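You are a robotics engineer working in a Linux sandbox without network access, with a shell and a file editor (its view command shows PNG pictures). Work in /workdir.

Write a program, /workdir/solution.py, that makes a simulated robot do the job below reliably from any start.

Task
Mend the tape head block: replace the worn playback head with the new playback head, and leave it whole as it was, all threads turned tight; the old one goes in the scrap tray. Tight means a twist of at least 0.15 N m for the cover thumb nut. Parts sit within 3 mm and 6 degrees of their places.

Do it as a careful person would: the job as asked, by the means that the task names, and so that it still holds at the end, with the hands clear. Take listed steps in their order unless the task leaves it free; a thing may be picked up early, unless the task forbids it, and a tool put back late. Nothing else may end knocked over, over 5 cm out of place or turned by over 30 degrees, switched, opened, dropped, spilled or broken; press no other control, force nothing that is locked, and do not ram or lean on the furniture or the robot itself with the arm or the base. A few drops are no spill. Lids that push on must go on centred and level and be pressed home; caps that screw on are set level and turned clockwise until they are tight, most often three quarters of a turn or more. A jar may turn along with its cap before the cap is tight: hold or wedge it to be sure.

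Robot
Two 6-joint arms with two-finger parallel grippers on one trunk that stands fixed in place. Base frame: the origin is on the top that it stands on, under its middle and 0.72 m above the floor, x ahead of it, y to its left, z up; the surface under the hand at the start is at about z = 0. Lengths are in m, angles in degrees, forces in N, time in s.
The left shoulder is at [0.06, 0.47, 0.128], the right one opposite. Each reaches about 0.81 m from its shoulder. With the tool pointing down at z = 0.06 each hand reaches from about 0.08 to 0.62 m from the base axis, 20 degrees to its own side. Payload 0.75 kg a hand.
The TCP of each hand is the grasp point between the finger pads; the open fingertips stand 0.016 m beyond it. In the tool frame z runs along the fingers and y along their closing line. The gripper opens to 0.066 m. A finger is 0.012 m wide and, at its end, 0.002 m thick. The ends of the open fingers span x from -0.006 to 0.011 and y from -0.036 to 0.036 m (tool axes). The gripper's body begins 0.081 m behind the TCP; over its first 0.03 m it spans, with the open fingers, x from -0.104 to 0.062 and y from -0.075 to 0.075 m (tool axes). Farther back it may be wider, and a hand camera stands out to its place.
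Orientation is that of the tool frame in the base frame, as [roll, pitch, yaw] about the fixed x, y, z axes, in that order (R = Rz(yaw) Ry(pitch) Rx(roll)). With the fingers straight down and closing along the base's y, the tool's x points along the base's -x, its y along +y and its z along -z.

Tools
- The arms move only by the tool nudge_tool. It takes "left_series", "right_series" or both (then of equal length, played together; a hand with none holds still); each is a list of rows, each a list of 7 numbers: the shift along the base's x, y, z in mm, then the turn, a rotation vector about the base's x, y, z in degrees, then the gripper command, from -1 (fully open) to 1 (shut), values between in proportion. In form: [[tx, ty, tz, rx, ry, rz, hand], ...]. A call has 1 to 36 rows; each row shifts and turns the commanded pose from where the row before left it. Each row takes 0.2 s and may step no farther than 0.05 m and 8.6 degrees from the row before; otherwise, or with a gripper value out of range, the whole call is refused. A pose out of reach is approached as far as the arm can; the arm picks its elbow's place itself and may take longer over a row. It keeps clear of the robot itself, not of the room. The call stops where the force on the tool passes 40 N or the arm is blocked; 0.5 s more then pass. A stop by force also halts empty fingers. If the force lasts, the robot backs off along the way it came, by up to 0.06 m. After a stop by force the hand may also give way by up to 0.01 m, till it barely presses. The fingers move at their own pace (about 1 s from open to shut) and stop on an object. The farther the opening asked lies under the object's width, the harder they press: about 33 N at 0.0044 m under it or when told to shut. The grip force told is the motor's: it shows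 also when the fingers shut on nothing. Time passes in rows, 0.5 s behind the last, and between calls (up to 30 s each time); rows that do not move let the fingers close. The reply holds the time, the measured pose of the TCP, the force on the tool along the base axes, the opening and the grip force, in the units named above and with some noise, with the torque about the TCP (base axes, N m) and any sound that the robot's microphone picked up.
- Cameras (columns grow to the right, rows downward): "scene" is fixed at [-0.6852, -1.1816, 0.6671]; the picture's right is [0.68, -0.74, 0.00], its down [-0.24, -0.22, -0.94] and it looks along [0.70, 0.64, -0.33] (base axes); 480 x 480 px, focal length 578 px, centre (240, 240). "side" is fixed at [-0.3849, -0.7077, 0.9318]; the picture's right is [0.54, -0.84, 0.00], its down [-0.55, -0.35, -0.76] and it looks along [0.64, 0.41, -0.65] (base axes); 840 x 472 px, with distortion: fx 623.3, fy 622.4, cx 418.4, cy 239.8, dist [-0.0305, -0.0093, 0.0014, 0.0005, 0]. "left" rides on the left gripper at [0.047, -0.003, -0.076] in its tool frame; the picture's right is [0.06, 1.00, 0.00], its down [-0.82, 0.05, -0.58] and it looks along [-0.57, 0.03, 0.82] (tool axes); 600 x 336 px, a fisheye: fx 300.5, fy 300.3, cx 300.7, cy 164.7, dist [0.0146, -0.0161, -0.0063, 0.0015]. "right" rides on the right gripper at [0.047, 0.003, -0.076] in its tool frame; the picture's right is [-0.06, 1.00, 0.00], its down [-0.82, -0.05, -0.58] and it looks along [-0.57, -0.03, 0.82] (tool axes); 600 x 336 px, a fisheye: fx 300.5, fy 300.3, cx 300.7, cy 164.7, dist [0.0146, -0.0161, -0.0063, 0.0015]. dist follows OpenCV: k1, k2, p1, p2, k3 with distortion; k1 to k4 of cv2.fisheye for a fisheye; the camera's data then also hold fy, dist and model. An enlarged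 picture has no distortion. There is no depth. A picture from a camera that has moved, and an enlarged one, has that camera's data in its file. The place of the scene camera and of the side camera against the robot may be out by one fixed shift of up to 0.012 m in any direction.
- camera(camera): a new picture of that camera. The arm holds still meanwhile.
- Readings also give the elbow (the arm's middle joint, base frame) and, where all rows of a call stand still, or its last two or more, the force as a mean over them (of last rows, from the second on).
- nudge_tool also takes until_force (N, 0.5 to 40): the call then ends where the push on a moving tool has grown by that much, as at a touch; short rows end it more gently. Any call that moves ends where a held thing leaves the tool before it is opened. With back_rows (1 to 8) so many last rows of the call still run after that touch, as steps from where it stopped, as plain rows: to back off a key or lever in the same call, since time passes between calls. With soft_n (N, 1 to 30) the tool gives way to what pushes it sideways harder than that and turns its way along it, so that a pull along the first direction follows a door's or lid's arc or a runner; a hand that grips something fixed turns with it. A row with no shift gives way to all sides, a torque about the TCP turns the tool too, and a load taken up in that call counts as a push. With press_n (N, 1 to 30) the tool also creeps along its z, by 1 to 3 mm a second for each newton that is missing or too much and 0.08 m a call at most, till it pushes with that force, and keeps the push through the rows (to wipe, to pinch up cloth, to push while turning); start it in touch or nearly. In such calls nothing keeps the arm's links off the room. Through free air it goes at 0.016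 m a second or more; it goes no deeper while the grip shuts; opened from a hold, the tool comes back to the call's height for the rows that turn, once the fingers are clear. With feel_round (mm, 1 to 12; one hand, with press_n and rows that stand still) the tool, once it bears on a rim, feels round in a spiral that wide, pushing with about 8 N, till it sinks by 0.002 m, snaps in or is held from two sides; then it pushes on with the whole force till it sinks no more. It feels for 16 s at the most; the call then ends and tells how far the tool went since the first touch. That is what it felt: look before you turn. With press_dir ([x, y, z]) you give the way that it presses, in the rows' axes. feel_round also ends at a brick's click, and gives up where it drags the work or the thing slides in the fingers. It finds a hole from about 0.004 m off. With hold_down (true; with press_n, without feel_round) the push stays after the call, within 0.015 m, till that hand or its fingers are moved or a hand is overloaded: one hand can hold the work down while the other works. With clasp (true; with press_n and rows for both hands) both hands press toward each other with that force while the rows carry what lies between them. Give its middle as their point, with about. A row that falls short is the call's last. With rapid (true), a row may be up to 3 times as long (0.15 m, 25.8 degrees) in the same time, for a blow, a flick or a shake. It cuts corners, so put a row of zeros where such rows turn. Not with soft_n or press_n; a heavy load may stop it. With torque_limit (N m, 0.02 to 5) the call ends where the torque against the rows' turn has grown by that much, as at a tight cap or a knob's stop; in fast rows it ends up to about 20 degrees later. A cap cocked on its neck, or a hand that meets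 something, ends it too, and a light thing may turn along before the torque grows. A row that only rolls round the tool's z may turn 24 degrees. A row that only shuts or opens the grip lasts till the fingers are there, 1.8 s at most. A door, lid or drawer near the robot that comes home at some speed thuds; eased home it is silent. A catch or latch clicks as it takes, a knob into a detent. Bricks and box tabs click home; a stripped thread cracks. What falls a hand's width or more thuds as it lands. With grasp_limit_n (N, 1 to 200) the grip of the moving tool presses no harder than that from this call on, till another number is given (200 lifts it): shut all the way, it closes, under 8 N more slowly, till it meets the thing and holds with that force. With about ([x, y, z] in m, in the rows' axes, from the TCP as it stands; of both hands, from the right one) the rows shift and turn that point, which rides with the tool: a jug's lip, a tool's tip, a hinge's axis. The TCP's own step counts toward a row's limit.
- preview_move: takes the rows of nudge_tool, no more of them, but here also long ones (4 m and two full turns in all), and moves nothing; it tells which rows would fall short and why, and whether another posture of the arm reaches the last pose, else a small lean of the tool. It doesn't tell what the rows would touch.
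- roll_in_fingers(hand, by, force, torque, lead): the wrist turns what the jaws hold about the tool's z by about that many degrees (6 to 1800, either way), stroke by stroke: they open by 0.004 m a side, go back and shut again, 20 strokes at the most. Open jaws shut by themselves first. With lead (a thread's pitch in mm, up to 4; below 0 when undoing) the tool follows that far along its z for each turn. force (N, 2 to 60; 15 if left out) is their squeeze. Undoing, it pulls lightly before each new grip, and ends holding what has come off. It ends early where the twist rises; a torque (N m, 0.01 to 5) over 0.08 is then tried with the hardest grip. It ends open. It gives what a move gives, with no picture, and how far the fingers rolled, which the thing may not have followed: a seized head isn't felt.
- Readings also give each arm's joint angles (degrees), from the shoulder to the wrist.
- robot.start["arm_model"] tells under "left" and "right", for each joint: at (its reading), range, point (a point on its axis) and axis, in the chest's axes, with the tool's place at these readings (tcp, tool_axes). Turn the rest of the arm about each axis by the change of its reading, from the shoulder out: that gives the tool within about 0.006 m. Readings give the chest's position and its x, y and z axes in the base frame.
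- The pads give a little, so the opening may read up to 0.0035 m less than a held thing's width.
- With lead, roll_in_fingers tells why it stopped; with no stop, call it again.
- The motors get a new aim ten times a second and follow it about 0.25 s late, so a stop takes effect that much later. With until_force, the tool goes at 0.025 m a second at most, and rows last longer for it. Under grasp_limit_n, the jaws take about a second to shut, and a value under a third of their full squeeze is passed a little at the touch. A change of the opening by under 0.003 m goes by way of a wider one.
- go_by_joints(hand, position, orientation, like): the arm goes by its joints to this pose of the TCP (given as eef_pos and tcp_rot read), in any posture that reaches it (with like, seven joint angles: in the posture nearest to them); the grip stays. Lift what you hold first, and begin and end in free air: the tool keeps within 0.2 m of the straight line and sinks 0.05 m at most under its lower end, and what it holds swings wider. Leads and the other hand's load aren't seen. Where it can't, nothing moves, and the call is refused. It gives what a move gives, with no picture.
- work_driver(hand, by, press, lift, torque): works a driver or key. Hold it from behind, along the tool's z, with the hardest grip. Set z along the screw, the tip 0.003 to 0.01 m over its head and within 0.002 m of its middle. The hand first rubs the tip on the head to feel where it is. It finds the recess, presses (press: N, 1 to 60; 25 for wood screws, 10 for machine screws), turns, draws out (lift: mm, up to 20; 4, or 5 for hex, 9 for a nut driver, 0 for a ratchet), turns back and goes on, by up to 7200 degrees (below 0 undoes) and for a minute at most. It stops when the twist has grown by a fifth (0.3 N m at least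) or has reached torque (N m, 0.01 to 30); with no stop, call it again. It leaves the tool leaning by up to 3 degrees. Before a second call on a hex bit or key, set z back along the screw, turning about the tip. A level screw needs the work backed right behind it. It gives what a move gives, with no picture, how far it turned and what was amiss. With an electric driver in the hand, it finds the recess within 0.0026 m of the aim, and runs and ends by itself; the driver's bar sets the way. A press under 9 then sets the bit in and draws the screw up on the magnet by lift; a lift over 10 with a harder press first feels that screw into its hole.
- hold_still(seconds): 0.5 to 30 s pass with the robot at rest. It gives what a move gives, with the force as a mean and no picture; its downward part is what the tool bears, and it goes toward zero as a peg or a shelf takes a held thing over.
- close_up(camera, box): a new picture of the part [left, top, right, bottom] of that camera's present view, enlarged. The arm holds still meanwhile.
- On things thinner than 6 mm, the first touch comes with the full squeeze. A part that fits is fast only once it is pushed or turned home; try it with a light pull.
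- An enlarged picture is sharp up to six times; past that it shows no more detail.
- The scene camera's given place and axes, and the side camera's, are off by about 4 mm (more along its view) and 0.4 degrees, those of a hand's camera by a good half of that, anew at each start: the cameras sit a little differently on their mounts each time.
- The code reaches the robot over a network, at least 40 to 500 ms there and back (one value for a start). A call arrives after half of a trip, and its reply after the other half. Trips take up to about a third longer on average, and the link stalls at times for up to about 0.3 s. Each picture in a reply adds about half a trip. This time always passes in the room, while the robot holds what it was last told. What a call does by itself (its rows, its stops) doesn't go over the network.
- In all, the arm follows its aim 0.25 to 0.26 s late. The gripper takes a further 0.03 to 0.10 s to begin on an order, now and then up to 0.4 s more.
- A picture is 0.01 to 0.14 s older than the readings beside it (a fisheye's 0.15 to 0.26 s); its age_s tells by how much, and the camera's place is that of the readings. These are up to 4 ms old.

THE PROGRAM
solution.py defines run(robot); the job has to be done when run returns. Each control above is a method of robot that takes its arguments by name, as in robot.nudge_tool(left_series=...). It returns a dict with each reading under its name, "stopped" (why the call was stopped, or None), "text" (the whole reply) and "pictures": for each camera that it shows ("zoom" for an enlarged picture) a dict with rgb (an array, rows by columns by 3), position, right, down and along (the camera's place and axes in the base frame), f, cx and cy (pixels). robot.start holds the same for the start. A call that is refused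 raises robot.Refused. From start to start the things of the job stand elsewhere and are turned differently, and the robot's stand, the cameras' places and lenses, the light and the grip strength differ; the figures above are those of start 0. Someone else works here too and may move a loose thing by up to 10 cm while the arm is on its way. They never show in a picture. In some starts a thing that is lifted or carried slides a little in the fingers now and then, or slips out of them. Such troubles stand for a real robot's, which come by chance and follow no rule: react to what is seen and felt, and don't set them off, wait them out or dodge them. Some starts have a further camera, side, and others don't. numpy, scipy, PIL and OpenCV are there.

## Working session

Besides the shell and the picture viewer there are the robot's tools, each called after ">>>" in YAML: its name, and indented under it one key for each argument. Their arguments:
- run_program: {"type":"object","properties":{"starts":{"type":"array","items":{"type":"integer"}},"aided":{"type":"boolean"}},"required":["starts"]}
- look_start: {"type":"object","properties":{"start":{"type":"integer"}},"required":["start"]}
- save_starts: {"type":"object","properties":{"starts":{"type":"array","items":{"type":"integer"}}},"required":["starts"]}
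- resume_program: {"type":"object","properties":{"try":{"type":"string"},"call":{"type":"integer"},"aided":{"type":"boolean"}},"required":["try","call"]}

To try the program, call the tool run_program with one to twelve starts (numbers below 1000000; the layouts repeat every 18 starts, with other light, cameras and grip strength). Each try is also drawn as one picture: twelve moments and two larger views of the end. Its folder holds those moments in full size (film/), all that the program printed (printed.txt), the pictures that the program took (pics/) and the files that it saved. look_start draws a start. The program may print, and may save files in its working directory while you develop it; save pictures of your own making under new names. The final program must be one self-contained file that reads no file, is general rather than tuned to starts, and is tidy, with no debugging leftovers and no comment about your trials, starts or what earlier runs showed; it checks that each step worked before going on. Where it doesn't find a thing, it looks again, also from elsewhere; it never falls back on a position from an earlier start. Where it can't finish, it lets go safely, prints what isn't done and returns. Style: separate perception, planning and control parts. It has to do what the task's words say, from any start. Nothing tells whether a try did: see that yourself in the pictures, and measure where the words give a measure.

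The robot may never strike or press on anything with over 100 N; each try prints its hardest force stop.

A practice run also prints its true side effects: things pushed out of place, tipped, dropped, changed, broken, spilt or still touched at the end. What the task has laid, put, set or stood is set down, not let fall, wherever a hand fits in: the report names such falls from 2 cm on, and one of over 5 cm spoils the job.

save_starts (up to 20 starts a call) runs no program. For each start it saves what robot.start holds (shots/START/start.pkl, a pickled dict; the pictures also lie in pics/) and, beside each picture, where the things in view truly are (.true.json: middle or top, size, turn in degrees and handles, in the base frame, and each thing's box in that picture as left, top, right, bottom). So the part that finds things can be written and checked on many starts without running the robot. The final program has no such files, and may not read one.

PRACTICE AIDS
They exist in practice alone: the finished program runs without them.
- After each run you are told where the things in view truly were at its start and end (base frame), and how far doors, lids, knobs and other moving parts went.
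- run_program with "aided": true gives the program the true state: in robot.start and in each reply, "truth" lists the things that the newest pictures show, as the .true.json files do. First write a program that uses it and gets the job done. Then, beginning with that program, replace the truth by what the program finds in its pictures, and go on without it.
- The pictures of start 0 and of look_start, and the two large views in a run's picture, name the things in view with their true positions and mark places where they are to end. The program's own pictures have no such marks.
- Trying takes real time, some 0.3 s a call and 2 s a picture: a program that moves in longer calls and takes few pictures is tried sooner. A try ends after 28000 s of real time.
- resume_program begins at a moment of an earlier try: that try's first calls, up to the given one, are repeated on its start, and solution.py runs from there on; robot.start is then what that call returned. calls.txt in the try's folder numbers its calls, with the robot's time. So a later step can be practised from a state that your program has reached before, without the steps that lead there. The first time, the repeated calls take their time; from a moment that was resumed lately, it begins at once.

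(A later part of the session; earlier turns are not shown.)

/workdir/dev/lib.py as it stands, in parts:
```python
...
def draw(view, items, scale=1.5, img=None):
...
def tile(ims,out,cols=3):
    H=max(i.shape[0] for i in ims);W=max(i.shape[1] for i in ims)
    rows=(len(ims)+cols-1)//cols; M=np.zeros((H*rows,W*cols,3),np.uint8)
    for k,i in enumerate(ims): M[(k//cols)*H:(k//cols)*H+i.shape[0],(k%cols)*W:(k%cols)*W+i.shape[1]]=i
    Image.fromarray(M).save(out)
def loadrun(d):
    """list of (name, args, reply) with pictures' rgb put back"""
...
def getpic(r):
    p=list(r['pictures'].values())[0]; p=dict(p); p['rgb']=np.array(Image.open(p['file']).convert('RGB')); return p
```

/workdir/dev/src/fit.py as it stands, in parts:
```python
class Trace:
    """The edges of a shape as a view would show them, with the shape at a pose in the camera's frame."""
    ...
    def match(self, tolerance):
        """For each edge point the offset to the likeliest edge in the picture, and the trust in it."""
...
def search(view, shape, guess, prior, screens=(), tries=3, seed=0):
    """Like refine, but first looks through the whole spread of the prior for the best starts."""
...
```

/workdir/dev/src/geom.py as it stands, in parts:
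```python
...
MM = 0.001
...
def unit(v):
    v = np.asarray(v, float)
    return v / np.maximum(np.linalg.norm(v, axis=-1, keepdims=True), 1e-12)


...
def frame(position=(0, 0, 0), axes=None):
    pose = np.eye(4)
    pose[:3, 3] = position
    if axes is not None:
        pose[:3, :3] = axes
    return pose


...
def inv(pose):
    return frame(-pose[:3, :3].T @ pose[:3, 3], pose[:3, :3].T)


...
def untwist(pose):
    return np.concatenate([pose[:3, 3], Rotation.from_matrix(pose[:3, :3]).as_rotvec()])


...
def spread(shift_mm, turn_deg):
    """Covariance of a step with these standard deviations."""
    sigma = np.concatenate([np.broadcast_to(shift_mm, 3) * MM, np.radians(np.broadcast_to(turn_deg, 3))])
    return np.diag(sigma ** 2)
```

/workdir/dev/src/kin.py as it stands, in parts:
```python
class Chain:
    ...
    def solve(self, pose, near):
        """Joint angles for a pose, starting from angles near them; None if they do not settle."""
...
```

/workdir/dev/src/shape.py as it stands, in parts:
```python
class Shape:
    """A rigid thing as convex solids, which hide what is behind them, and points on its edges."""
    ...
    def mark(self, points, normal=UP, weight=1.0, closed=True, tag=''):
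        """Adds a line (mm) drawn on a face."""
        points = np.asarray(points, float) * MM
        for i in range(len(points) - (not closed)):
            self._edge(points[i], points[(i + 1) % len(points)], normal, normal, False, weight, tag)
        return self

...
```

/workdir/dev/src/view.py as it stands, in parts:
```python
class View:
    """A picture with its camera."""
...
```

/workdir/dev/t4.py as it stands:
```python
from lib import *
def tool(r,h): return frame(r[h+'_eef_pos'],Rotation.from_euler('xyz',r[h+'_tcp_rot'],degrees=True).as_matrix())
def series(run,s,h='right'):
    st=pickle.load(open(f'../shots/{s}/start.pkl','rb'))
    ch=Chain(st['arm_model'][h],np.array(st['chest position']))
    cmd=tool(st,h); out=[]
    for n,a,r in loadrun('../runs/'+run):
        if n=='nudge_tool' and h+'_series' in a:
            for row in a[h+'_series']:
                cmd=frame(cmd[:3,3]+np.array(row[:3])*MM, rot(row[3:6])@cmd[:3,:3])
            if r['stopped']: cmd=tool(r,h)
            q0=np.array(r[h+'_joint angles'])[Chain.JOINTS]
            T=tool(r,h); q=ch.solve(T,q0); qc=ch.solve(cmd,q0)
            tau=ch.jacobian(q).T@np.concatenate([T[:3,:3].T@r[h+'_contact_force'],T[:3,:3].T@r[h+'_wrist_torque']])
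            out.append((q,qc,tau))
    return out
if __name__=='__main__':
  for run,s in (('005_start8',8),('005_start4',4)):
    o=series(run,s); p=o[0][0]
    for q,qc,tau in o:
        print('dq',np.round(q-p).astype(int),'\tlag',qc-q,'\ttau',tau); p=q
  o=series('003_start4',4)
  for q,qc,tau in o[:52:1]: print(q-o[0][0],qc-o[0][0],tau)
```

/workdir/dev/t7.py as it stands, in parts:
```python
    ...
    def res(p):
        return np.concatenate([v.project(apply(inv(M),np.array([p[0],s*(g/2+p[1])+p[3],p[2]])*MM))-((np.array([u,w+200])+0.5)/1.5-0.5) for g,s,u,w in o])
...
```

View /workdir/start0/pics/000_side.png

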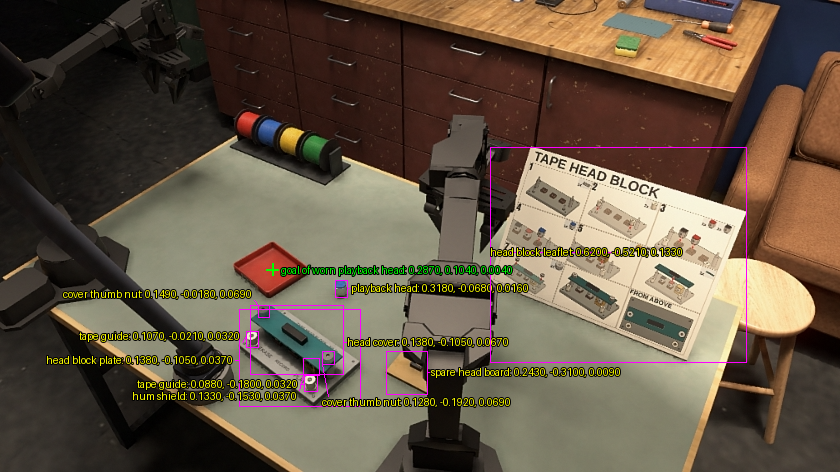

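View /workdir/start0/pics/000_scene.png

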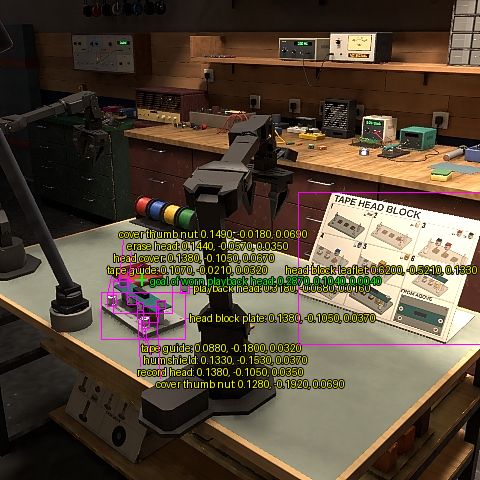

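```bash
cd /workdir; ls runs/006_start5/pics | tail -30; cat dev/t6.py dev/t7.py; cat dev/mont.py
```

```text
074_zoom.json
074_zoom.png
079_zoom.json
079_zoom.png
083_zoom.json
083_zoom.png
088_right.json
088_right.png
089_zoom.json
089_zoom.png
092_right.json
092_right.png
093_zoom.json
093_zoom.png
095_right.json
095_right.png
096_zoom.json
096_zoom.png
098_right.json
098_right.png
100_zoom.json
100_zoom.png
102_right.json
102_right.png
103_zoom.json
103_zoom.png
105_right.json
105_right.png
106_zoom.json
106_zoom.png
from bundle import *
from t4 import tool
src=open('t2.py').read(); exec(src[src.index('P=dict'):src.index('B=block(P)')])
P.update(pl=209.16,pw=119.09,pb=4.29,pt=15.82,sd=5.21,sx=96.27,sy=51.17,sz=17.21,gd=20,gy=-41,gz=43.28,gh=8.45,nd=20.57,nz=77.2,nb=62.4,nh=6.66,cw=47.7,cb=58.45,hl=54.5,hw=14.5,ht=75.94,shb=17.85)
B=block(P); T=flat(0.202,-0.034,0,-46); f=None; k=0; e0=None
for n,a,r in loadrun('../runs/006_start5'):
    if 'time' in r: last=r; 
    if n=='close_up' and a['box'][3]==300:
        v=View(getpic(r)); darkmask(v); g=inv(v.pose)@T
        A=adjoint(inv(g)@frame((0,0,0.09))); f=search(v,B,g,A@spread(7,3)@A.T)
        Tr=tool(last,'right')
        if e0 is None: M=inv(Tr)@v.pose; e0=1
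        Tt=T@inv(f.pose)@inv(M); Tc=v.pose@inv(M)
        print(round(f.support,2),Tr[:3,3]*1000,(Tt[:3,3]-Tr[:3,3])*1000,rotvec(Tt@inv(Tr)),'| cam-based',(Tt[:3,3]-Tc[:3,3])*1000,rotvec(Tt@inv(Tc)),last['right_joint angles'])
ims=[];
for n,a,r in loadrun('../runs/006_start5'):
    if 'time' in r: last=r; 
    if n=='close_up' and a['box'][3]==336:
        p=getpic(r); print(last['right_finger_gap'],p['file'],p['f'],p['cx'],p['cy']); ims.append((255*(p['rgb']/255.)**0.45).astype(np.uint8))
ims=[cv2.resize(i,None,fx=1.5,fy=1.5,interpolation=cv2.INTER_CUBIC)[200:] for i in ims]
tile([ims[0],ims[2],ims[3],ims[5]],'m.png',2)
from bundle import *
from t4 import tool
from scipy.optimize import least_squares
for n,a,r in loadrun('../runs/006_start5'):
    if 'time' in r: last=r
    if n=='close_up' and a['box'][3]==336: v=View(getpic(r)); M=inv(tool(last,'right'))@v.pose
print(M[:3,3]*1000, M[:3,:3].T.round(4), rotvec(M))
np.set_printoptions(precision=4); print(M[:3,:3].T); np.set_printoptions(precision=2)
obs={'A':[(66.1,-1,248,108),(66.1,1,677,84),(33.2,-1,354,102),(33.2,1,568,90),(23.1,-1,386,100),(23.1,1,535,92)],
'B':[(66.1,-1,265,162),(66.1,1,667,142),(33.2,-1,363,158),(33.2,1,564,148),(23.1,-1,393,156),(23.1,1,533,149)],
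'C':[(66.1,-1,214,203),(66.1,1,721,178),(33.2,-1,331,198),(33.2,1,599,184),(23.1,-1,366,196),(23.1,1,562,185)],
'Ao':[(66.1,-1,240,109),(66.1,1,686,83),(33.2,-1,346,103),(33.2,1,577,89),(23.1,-1,378,101),(23.1,1,544,91)],
'D':[(33.2,-1,177,393),(33.2,1,770,369),(23.1,-1,242,390),(23.1,1,702,372),(0.2,-1,392,388),(0.2,1,534,378)],
'E':[(33.2,-1,215,700),(23.1,-1,268,700),(23.1,1,700,683),(0.2,-1,410,695),(0.2,1,552,680)],
'dip':[(33.2,-1,152,262),(33.2,1,773,232),(23.1,-1,218,259),(23.1,1,703,235),(0.2,-1,393,251),(0.2,1,526,243)],
'hump':[(33.2,-1,72,249),(33.2,1,865,209),(23.1,-1,157,246),(23.1,1,772,213),(0.2,-1,362,236),(0.2,1,551,225)],
}
for k,o in obs.items():
    def res(p):
        return np.concatenate([v.project(apply(inv(M),np.array([p[0],s*(g/2+p[1])+p[3],p[2]])*MM))-((np.array([u,w+200])+0.5)/1.5-0.5) for g,s,u,w in o])
    f=least_squares(res,[0,0,0,0]); print(k,f.x,np.abs(f.fun).max())
# lines: points on silhouettes
lines={'inner':[(66.1,-1,91,700),(66.1,-1,178,430),(66.1,1,900,664),(66.1,1,783,400),(33.2,-1,247,700),(33.2,1,715,700),(23.1,-1,300,700),(23.1,1,661,700),(0.2,-1,437,700),(0.2,1,526,700)],
'outer':[(66.1,-1,0,186),(66.1,1,900,128),(33.2,-1,0,238),(33.2,1,900,178),(23.1,-1,48,240),(23.1,1,896,201),(0.2,-1,195,232),(0.2,1,733,206)]}
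for k,o in lines.items():
    print(k)
    for g,s,u,w in o:
        d=M[:3,:3]@v.rays(((np.array([u,w+200])+0.5)/1.5-0.5))[0]; c=M[:3,3]*1000
        print(g,s,[ (lambda p:(round(p[0],1),round(s*p[1]-g/2,1),round(p[2],1)))(c+d*(x-c[0])/d[0]) for x in ((-10,-6,-3) if k=='inner' else (6,11,15))])
import sys
from PIL import Image, ImageDraw
def mont(files, out, cols=2, w=None):
    ims=[Image.open(f).convert('RGB') for f in files]
    if w: ims=[i.resize((w,int(i.height*w/i.width)),Image.LANCZOS) for i in ims]
    W=max(i.width for i in ims);H=max(i.height for i in ims)
    rows=(len(ims)+cols-1)//cols
    M=Image.new('RGB',(W*cols,H*rows))
    for k,i in enumerate(ims):
        ImageDraw.Draw(i).text((3,3),'/'.join(files[k].split('/')[-3::2]),fill=(255,255,0))
        M.paste(i,((k%cols)*W,(k//cols)*H))
    M.save(out)
if __name__=='__main__':
    mont(sys.argv[4:],sys.argv[1],int(sys.argv[2]),int(sys.argv[3]) or None)
```

```bash
cd /workdir/dev; python t6.py 2>&1 | tail -8; cd ..; python dev/mont.py dev/m2.png 3 600 $(for s in 0 1 2 3 4 5; do ls shots/$s/pics/*right.png; done)
```

```text
0.71 [161.1 -41.  132.5] [-11.1   10.     5.19] [ 5.98  1.76 -3.22] | cam-based [-11.16   9.55   5.07] [ 6.01  1.81 -3.14] [76.9, 17.0, 0.0, 85.5, -0.4, 76.6, 32.5]
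0.74 [152.5 -37.5 132.7] [-11.15  10.76   4.5 ] [ 5.52  1.81 -3.32] | cam-based [-11.49  10.54   4.48] [ 5.57  1.88 -3.25] [77.8, 17.6, 0.0, 84.6, 0.2, 77.4, 33.7]
0.0661 ../runs/006_start5/pics/089_zoom.png 418.2 301.4 292.1
0.0498 ../runs/006_start5/pics/093_zoom.png 418.2 301.4 292.1
0.0332 ../runs/006_start5/pics/096_zoom.png 418.2 301.4 292.1
0.0231 ../runs/006_start5/pics/100_zoom.png 418.2 301.4 292.1
0.0129 ../runs/006_start5/pics/103_zoom.png 418.2 301.4 292.1
0.0002 ../runs/006_start5/pics/106_zoom.png 418.2 301.4 292.1
```

View /workdir/dev/m.png

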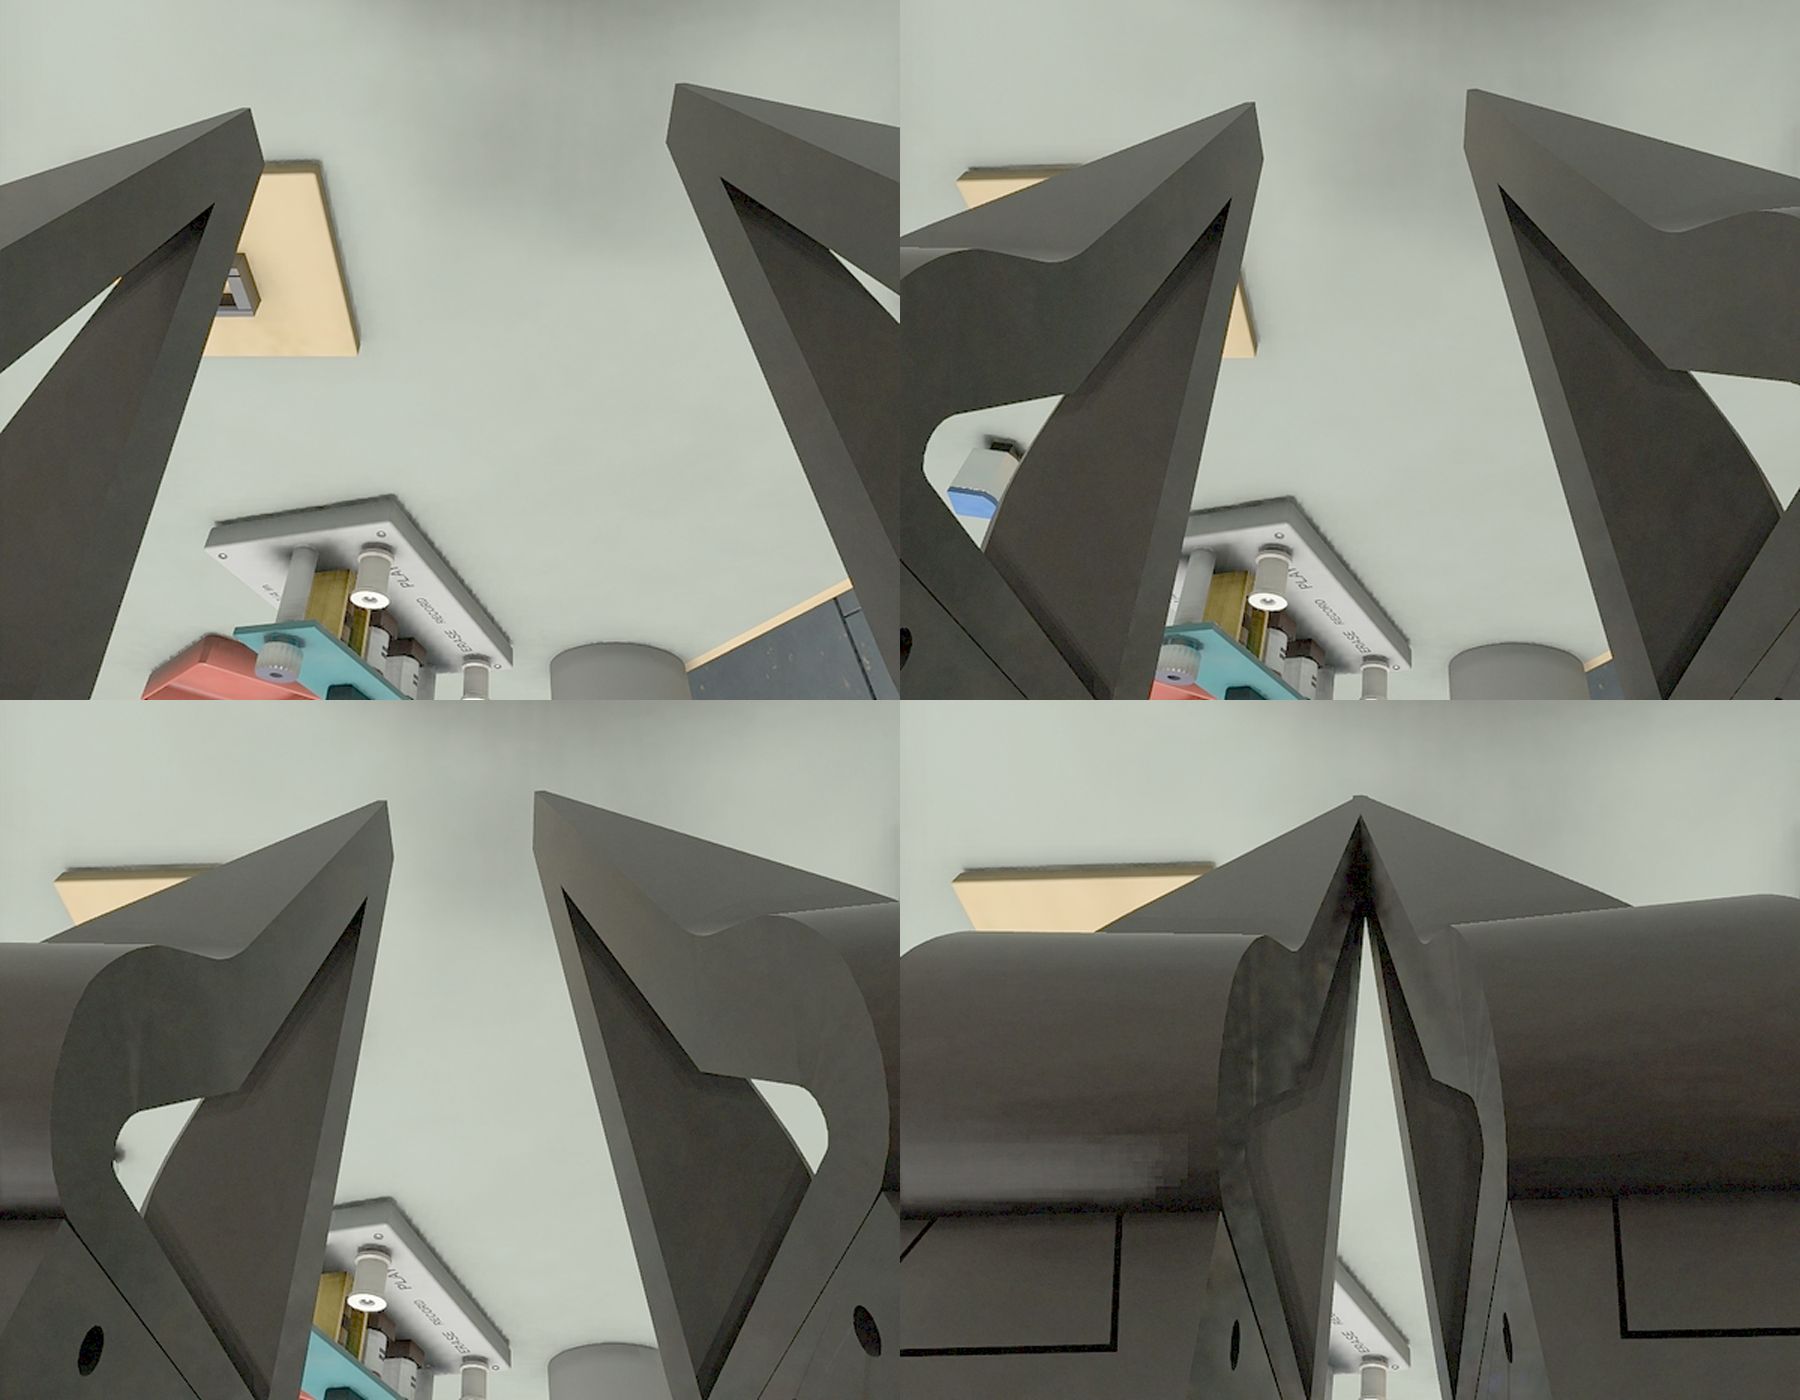

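View /workdir/dev/m2.png

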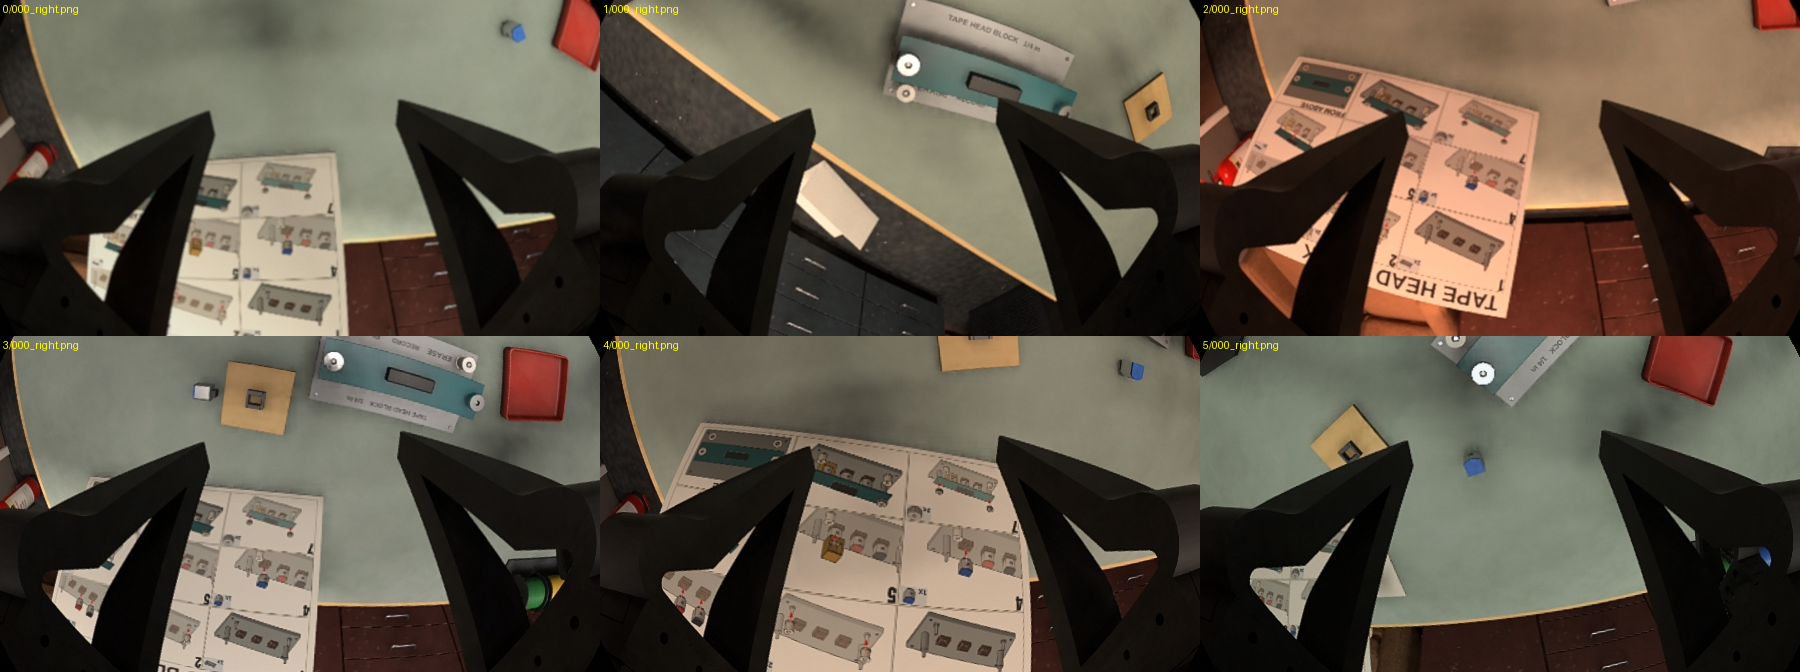

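```bash
cd /workdir/dev; python t7.py; cat > f1.py <<'EOF'
from bundle import *
from t4 import tool
def mount(side):
    s=1 if side=='right' else -1
    axes=np.column_stack([[-0.0609*s,0.9981,-0.0013*s],[-0.8169,-0.0506*s,-0.5745],[-0.5735,-0.0339*s,0.8185]])
    return frame((0.047,0.003*s,-0.076),Rotation.from_matrix(axes).as_matrix())
P=dict(xa=8.7,za=14.3,xb=-1.5,zb=15.3,xe=-20,ye=4.1,t=1.2,xo=11,yo=27,y0=0.0)
def fingers(P,gap):
    g=type('P',(),P); s=Shape(1.5); n=unit([0.57,0,-0.82])
    for k in (-1,1):
        y=lambda d:k*(gap/2+g.y0+d)
        A=(g.xa,y(0),g.za);B=(g.xb,y(0),g.zb);Ao=(g.xa,y(g.t),g.za)
        E=np.array((g.xe,y(g.ye),-54)); O=np.array((g.xo,y(g.yo),-30))
        s.mark([A,B],n,closed=False,tag='tip'); s.mark([B,np.array(B)+(E-B)*0.6],n,closed=False,tag='inner'); s.mark([Ao,np.array(Ao)+(O-Ao)*0.6],n,closed=False,tag='outer')
    return s
if __name__=='__main__':
  obs=[]
  for n,a,r in loadrun('../runs/006_start5'):
    if 'time' in r: last=r
    if n=='close_up' and a['box'][3]==336 and last['right_finger_gap']>0.02: obs.append((View(getpic(r)),last['right_finger_gap']*1000))
  T=inv(mount('right'))@frame((0,0.002,0)); free=[k for k in P if k!='y0']
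  for tol in (6,5,4,3,2,1.5,1,1):
    H=np.eye(len(free)+3)/9; b=np.zeros(len(free)+3); H[-2,-2]=H[-1,-1]=1e6; res=[]
    for v,gap in obs:
        S=fingers(P,gap); t=Trace(v,S,T); off,tr=t.match(tol); idx=cKDTree(S.edges[:,:3]).query(t.edges[:,:3])[1]
        D=[]
        for k in free:
            for e in (0.001,-0.001):
                Q=dict(P);Q[k]+=e; E=fingers(Q,gap).edges
                if E.shape==S.edges.shape: break
            D.append((E-S.edges)[idx,:3]/e)
        J=np.hstack([np.einsum('knj,nj->nk',np.array(D),t.slopes[:,:3]),t.slopes[:,[1,0,2]]*MM])
        w=tr/(1+(off/tol)**2)/tol**2; H+=J.T@(J*w[:,None]); b+=J.T@(w*off); res.append(np.sqrt(np.average(off**2,weights=tr)))
    d=np.linalg.solve(H,b)
    for k,e in zip(free,d): P[k]+=e
    T=T@frame((0,d[-3]*MM,0))
  print({k:round(float(v),2) for k,v in P.items()},np.array(res),(mount('right')@T)[:3,3]*1000, np.sqrt(np.diag(np.linalg.inv(H))))
  tile([draw(v,[(fingers(P,g),T,(255,255,0))],1) for v,g in obs],'m.png',4)
  out=[]
  for s in range(18):
    st=pickle.load(open(f'../shots/{s}/start.pkl','rb'))
    for h in ('left','right'):
        v=View(st['pictures'][h]); f=search(v,fingers(P,st[h+'_finger_gap']*1000),inv(mount(h)),spread(2.5,0.2))
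        e=untwist(mount(h)@f.pose); out.append(np.r_[e[:3]*1000,f.support]); print(s,h,e[:3]*1000,np.degrees(e[3:]),round(f.support,2),np.sqrt(np.diag(f.covariance))[:3]*1000)
  out=np.array(out); out=out[out[:,3]>0.6]; print(len(out),out.mean(0),out.std(0))
EOF
python f1.py
```

```text
[ 46.19   2.86 -76.82] [[-0.06  1.   -0.  ]
 [-0.82 -0.05 -0.57]
 [-0.57 -0.03  0.82]] [-26.89 -28.47  90.3 ]
[[-0.0609  0.9981 -0.0013]
 [-0.8169 -0.0506 -0.5745]
 [-0.5735 -0.0339  0.8185]]
A [ 8.7  -0.14 14.34  2.01] 0.39061032807393303
B [-1.49 -0.09 15.32  1.97] 1.0304751139125585
C [ 1.72  1.96 -2.23  1.94] 0.7035683456276729
Ao [ 8.69  1.16 14.35  2.07] 0.297194194200614
D [ 11.3    5.12 -45.42   1.89] 3.1239447437084777
E [-13.12   5.74 -56.27   1.75] 5.5270482809974055
dip [ 21.5    4.46 -42.73   1.83] 3.203716713155927
hump [ 26.93   5.09 -48.64   2.1 ] 2.098662277922813
inner
66.1 -1 [(np.float64(-10.0), np.float64(-4.1), np.float64(-57.3)), (np.float64(-6.0), np.float64(-6.4), np.float64(-58.7)), (np.float64(-3.0), np.float64(-8.1), np.float64(-59.8))]
66.1 -1 [(np.float64(-10.0), np.float64(-1.8), np.float64(-31.5)), (np.float64(-6.0), np.float64(-4.2), np.float64(-34.7)), (np.float64(-3.0), np.float64(-6.0), np.float64(-37.2))]
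66.1 1 [(np.float64(-10.0), np.float64(0.7), np.float64(-56.3)), (np.float64(-6.0), np.float64(-1.5), np.float64(-57.8)), (np.float64(-3.0), np.float64(-3.1), np.float64(-58.9))]
66.1 1 [(np.float64(-10.0), np.float64(2.8), np.float64(-30.8)), (np.float64(-6.0), np.float64(0.5), np.float64(-34.1)), (np.float64(-3.0), np.float64(-1.3), np.float64(-36.5))]
33.2 -1 [(np.float64(-10.0), np.float64(-0.2), np.float64(-57.6)), (np.float64(-6.0), np.float64(-1.5), np.float64(-59.0)), (np.float64(-3.0), np.float64(-2.6), np.float64(-60.0))]
33.2 1 [(np.float64(-10.0), np.float64(2.5), np.float64(-58.4)), (np.float64(-6.0), np.float64(1.4), np.float64(-59.7)), (np.float64(-3.0), np.float64(0.5), np.float64(-60.7))]
23.1 -1 [(np.float64(-10.0), np.float64(0.7), np.float64(-57.7)), (np.float64(-6.0), np.float64(-0.4), np.float64(-59.0)), (np.float64(-3.0), np.float64(-1.2), np.float64(-60.1))]
23.1 1 [(np.float64(-10.0), np.float64(3.6), np.float64(-58.3)), (np.float64(-6.0), np.float64(2.7), np.float64(-59.6)), (np.float64(-3.0), np.float64(2.1), np.float64(-60.6))]
0.2 -1 [(np.float64(-10.0), np.float64(1.6), np.float64(-57.9)), (np.float64(-6.0), np.float64(1.2), np.float64(-59.3)), (np.float64(-3.0), np.float64(1.0), np.float64(-60.3))]
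0.2 1 [(np.float64(-10.0), np.float64(5.0), np.float64(-58.1)), (np.float64(-6.0), np.float64(4.8), np.float64(-59.4)), (np.float64(-3.0), np.float64(4.7), np.float64(-60.4))]
outer
66.1 -1 [(np.float64(6.0), np.float64(29.1), np.float64(-1.5)), (np.float64(11.0), np.float64(21.0), np.float64(-10.9)), (np.float64(15.0), np.float64(14.6), np.float64(-18.4))]
66.1 1 [(np.float64(6.0), np.float64(28.2), np.float64(1.0)), (np.float64(11.0), np.float64(20.9), np.float64(-8.7)), (np.float64(15.0), np.float64(15.1), np.float64(-16.4))]
33.2 -1 [(np.float64(6.0), np.float64(37.6), np.float64(-14.7)), (np.float64(11.0), np.float64(30.5), np.float64(-22.4)), (np.float64(15.0), np.float64(24.8), np.float64(-28.6))]
33.2 1 [(np.float64(6.0), np.float64(37.3), np.float64(-11.8)), (np.float64(11.0), np.float64(30.9), np.float64(-19.9)), (np.float64(15.0), np.float64(25.8), np.float64(-26.4))]
23.1 -1 [(np.float64(6.0), np.float64(36.2), np.float64(-15.7)), (np.float64(11.0), np.float64(29.9), np.float64(-23.3)), (np.float64(15.0), np.float64(24.8), np.float64(-29.4))]
23.1 1 [(np.float64(6.0), np.float64(39.1), np.float64(-16.7)), (np.float64(11.0), np.float64(33.1), np.float64(-24.2)), (np.float64(15.0), np.float64(28.4), np.float64(-30.2))]
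0.2 -1 [(np.float64(6.0), np.float64(29.8), np.float64(-15.6)), (np.float64(11.0), np.float64(25.8), np.float64(-23.2)), (np.float64(15.0), np.float64(22.5), np.float64(-29.3))]
0.2 1 [(np.float64(6.0), np.float64(32.7), np.float64(-16.0)), (np.float64(11.0), np.float64(28.9), np.float64(-23.6)), (np.float64(15.0), np.float64(26.0), np.float64(-29.6))]
{'xa': 10.77, 'za': 16.86, 'xb': -1.05, 'zb': 16.34, 'xe': -25.14, 'ye': 6.45, 't': -3.64, 'xo': 11.25, 'yo': 18.4, 'y0': 0.0} [0.41 0.64 0.53 0.46] [-0.    1.91  0.  ] [0.6  0.44 0.1  0.32 0.47 0.17 1.16 1.21 2.48 0.02 0.   0.  ]
0 left [-3.48 -1.17  0.96] [ 0.07  0.01 -0.05] 0.67 [0.17 0.13 0.56]
0 right [-2.51  1.6   0.66] [ 0.01  0.   -0.02] 0.77 [0.15 0.12 0.51]
1 left [ 0.48 -2.35  0.87] [ 0.08  0.01 -0.06] 0.83 [0.13 0.12 0.48]
1 right [-2.18  1.88  1.84] [ 0.04  0.01 -0.05] 0.82 [0.14 0.12 0.48]
2 left [-0.25 -0.55 -4.76] [-0.02  0.02 -0.  ] 0.73 [0.14 0.12 0.43]
2 right [-0.27  0.97 -4.06] [-0.03  0.01  0.03] 0.76 [0.13 0.12 0.44]
3 left [-1.72 -1.59 -0.09] [ 0.05  0.01 -0.04] 0.84 [0.13 0.12 0.45]
3 right [ 0.54  0.96 -1.48] [-0.04  0.    0.03] 0.84 [0.13 0.12 0.44]
4 left [ 1.45 -1.01 -1.48] [ 0.05  0.   -0.03] 0.81 [0.13 0.12 0.44]
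4 right [-2.61  1.62  1.16] [-0.03  0.01  0.  ] 0.8 [0.14 0.12 0.48]
5 left [ 0.65  2.75 -3.35] [ 0.06  0.01 -0.07] 0.73 [0.14 0.12 0.47]
5 right [ 0.09  1.85 -0.03] [-0.07  0.01  0.03] 0.85 [0.13 0.12 0.45]
6 left [ 0.3  -0.42 -2.78] [ 0.07  0.02 -0.09] 0.77 [0.13 0.12 0.45]
6 right [-1.44  0.89 -0.43] [-0.04  0.01  0.01] 0.82 [0.13 0.12 0.47]
7 left [ 1.85 -0.29 -3.79] [ 0.08  0.01 -0.08] 0.86 [0.12 0.12 0.42]
7 right [ 0.51  3.17 -3.95] [-0.05  0.    0.01] 0.79 [0.13 0.12 0.44]
8 left [ 4.73 -2.08 -2.19] [ 0.09 -0.02 -0.07] 0.72 [0.13 0.14 0.55]
8 right [-1.31 -2.53 -1.19] [ 0.03  0.01 -0.  ] 0.75 [0.14 0.12 0.47]
9 left [ 0.87  3.03 -2.91] [ 0.07  0.01 -0.1 ] 0.79 [0.14 0.12 0.46]
9 right [ 2.33 -0.21 -3.13] [ 0.01  0.01 -0.  ] 0.8 [0.12 0.12 0.44]
10 left [ 1.37 -1.86 -2.97] [ 0.02  0.01 -0.  ] 0.8 [0.13 0.12 0.43]
10 right [ 0.59  0.4  -0.08] [-0.01  0.01  0.  ] 0.86 [0.13 0.12 0.44]
11 left [ 2.09 -1.5   0.21] [ 0.04 -0.01 -0.02] 0.84 [0.13 0.12 0.46]
11 right [ 3.05  1.63 -5.35] [-0.03  0.02  0.01] 0.8 [0.12 0.12 0.43]
12 left [ 5.82 -0.35 -4.49] [ 0.02 -0.   -0.01] 0.72 [0.12 0.14 0.53]
12 right [ 0.29 -0.1   0.41] [-0.01  0.01  0.  ] 0.84 [0.13 0.12 0.45]
13 left [ 1.23 -3.6  -4.12] [ 0.04  0.   -0.01] 0.69 [0.14 0.12 0.48]
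13 right [ 0.34 -0.8  -0.84] [ 0.08  0.   -0.06] 0.78 [0.13 0.12 0.47]
14 left [-1.   -1.78  1.1 ] [ 0.01  0.02 -0.01] 0.76 [0.14 0.13 0.49]
14 right [-2.39  0.42 -0.34] [-0.03  0.01  0.02] 0.81 [0.14 0.12 0.46]
15 left [-1.87 -3.08 -1.28] [0.01 0.02 0.02] 0.81 [0.14 0.12 0.45]
15 right [ 1.06 -2.38 -3.  ] [0.02 0.02 0.02] 0.85 [0.12 0.12 0.42]
16 left [-0.51  0.31  0.64] [ 0.01  0.   -0.03] 0.84 [0.13 0.12 0.46]
16 right [-1.04 -0.34 -1.08] [-0.02  0.01  0.03] 0.85 [0.13 0.12 0.43]
17 left [ 2.62  0.86 -1.14] [ 0.06 -0.   -0.07] 0.82 [0.12 0.12 0.45]
17 right [-0.88 -1.04 -3.39] [-0.01  0.01  0.03] 0.83 [0.13 0.12 0.43]
36 [ 0.24 -0.19 -1.55  0.8 ] [1.99 1.71 1.97 0.05]
```

```bash
cd /workdir/dev; sed -i 's/xo=11,yo=27/xo=14,yo=27/' f1.py; python f1.py | (head -1; tail -1)
```

```text
{'xa': 9.11, 'za': 16.88, 'xb': -1.05, 'zb': 16.32, 'xe': -25.19, 'ye': 6.47, 't': 1.09, 'xo': 18.38, 'yo': 21.45, 'y0': 0.0} [0.41 0.47 0.4  0.35] [-0.   1.9  0. ] [0.27 0.36 0.1  0.33 0.47 0.17 0.83 0.47 1.47 0.01 0.   0.  ]
```

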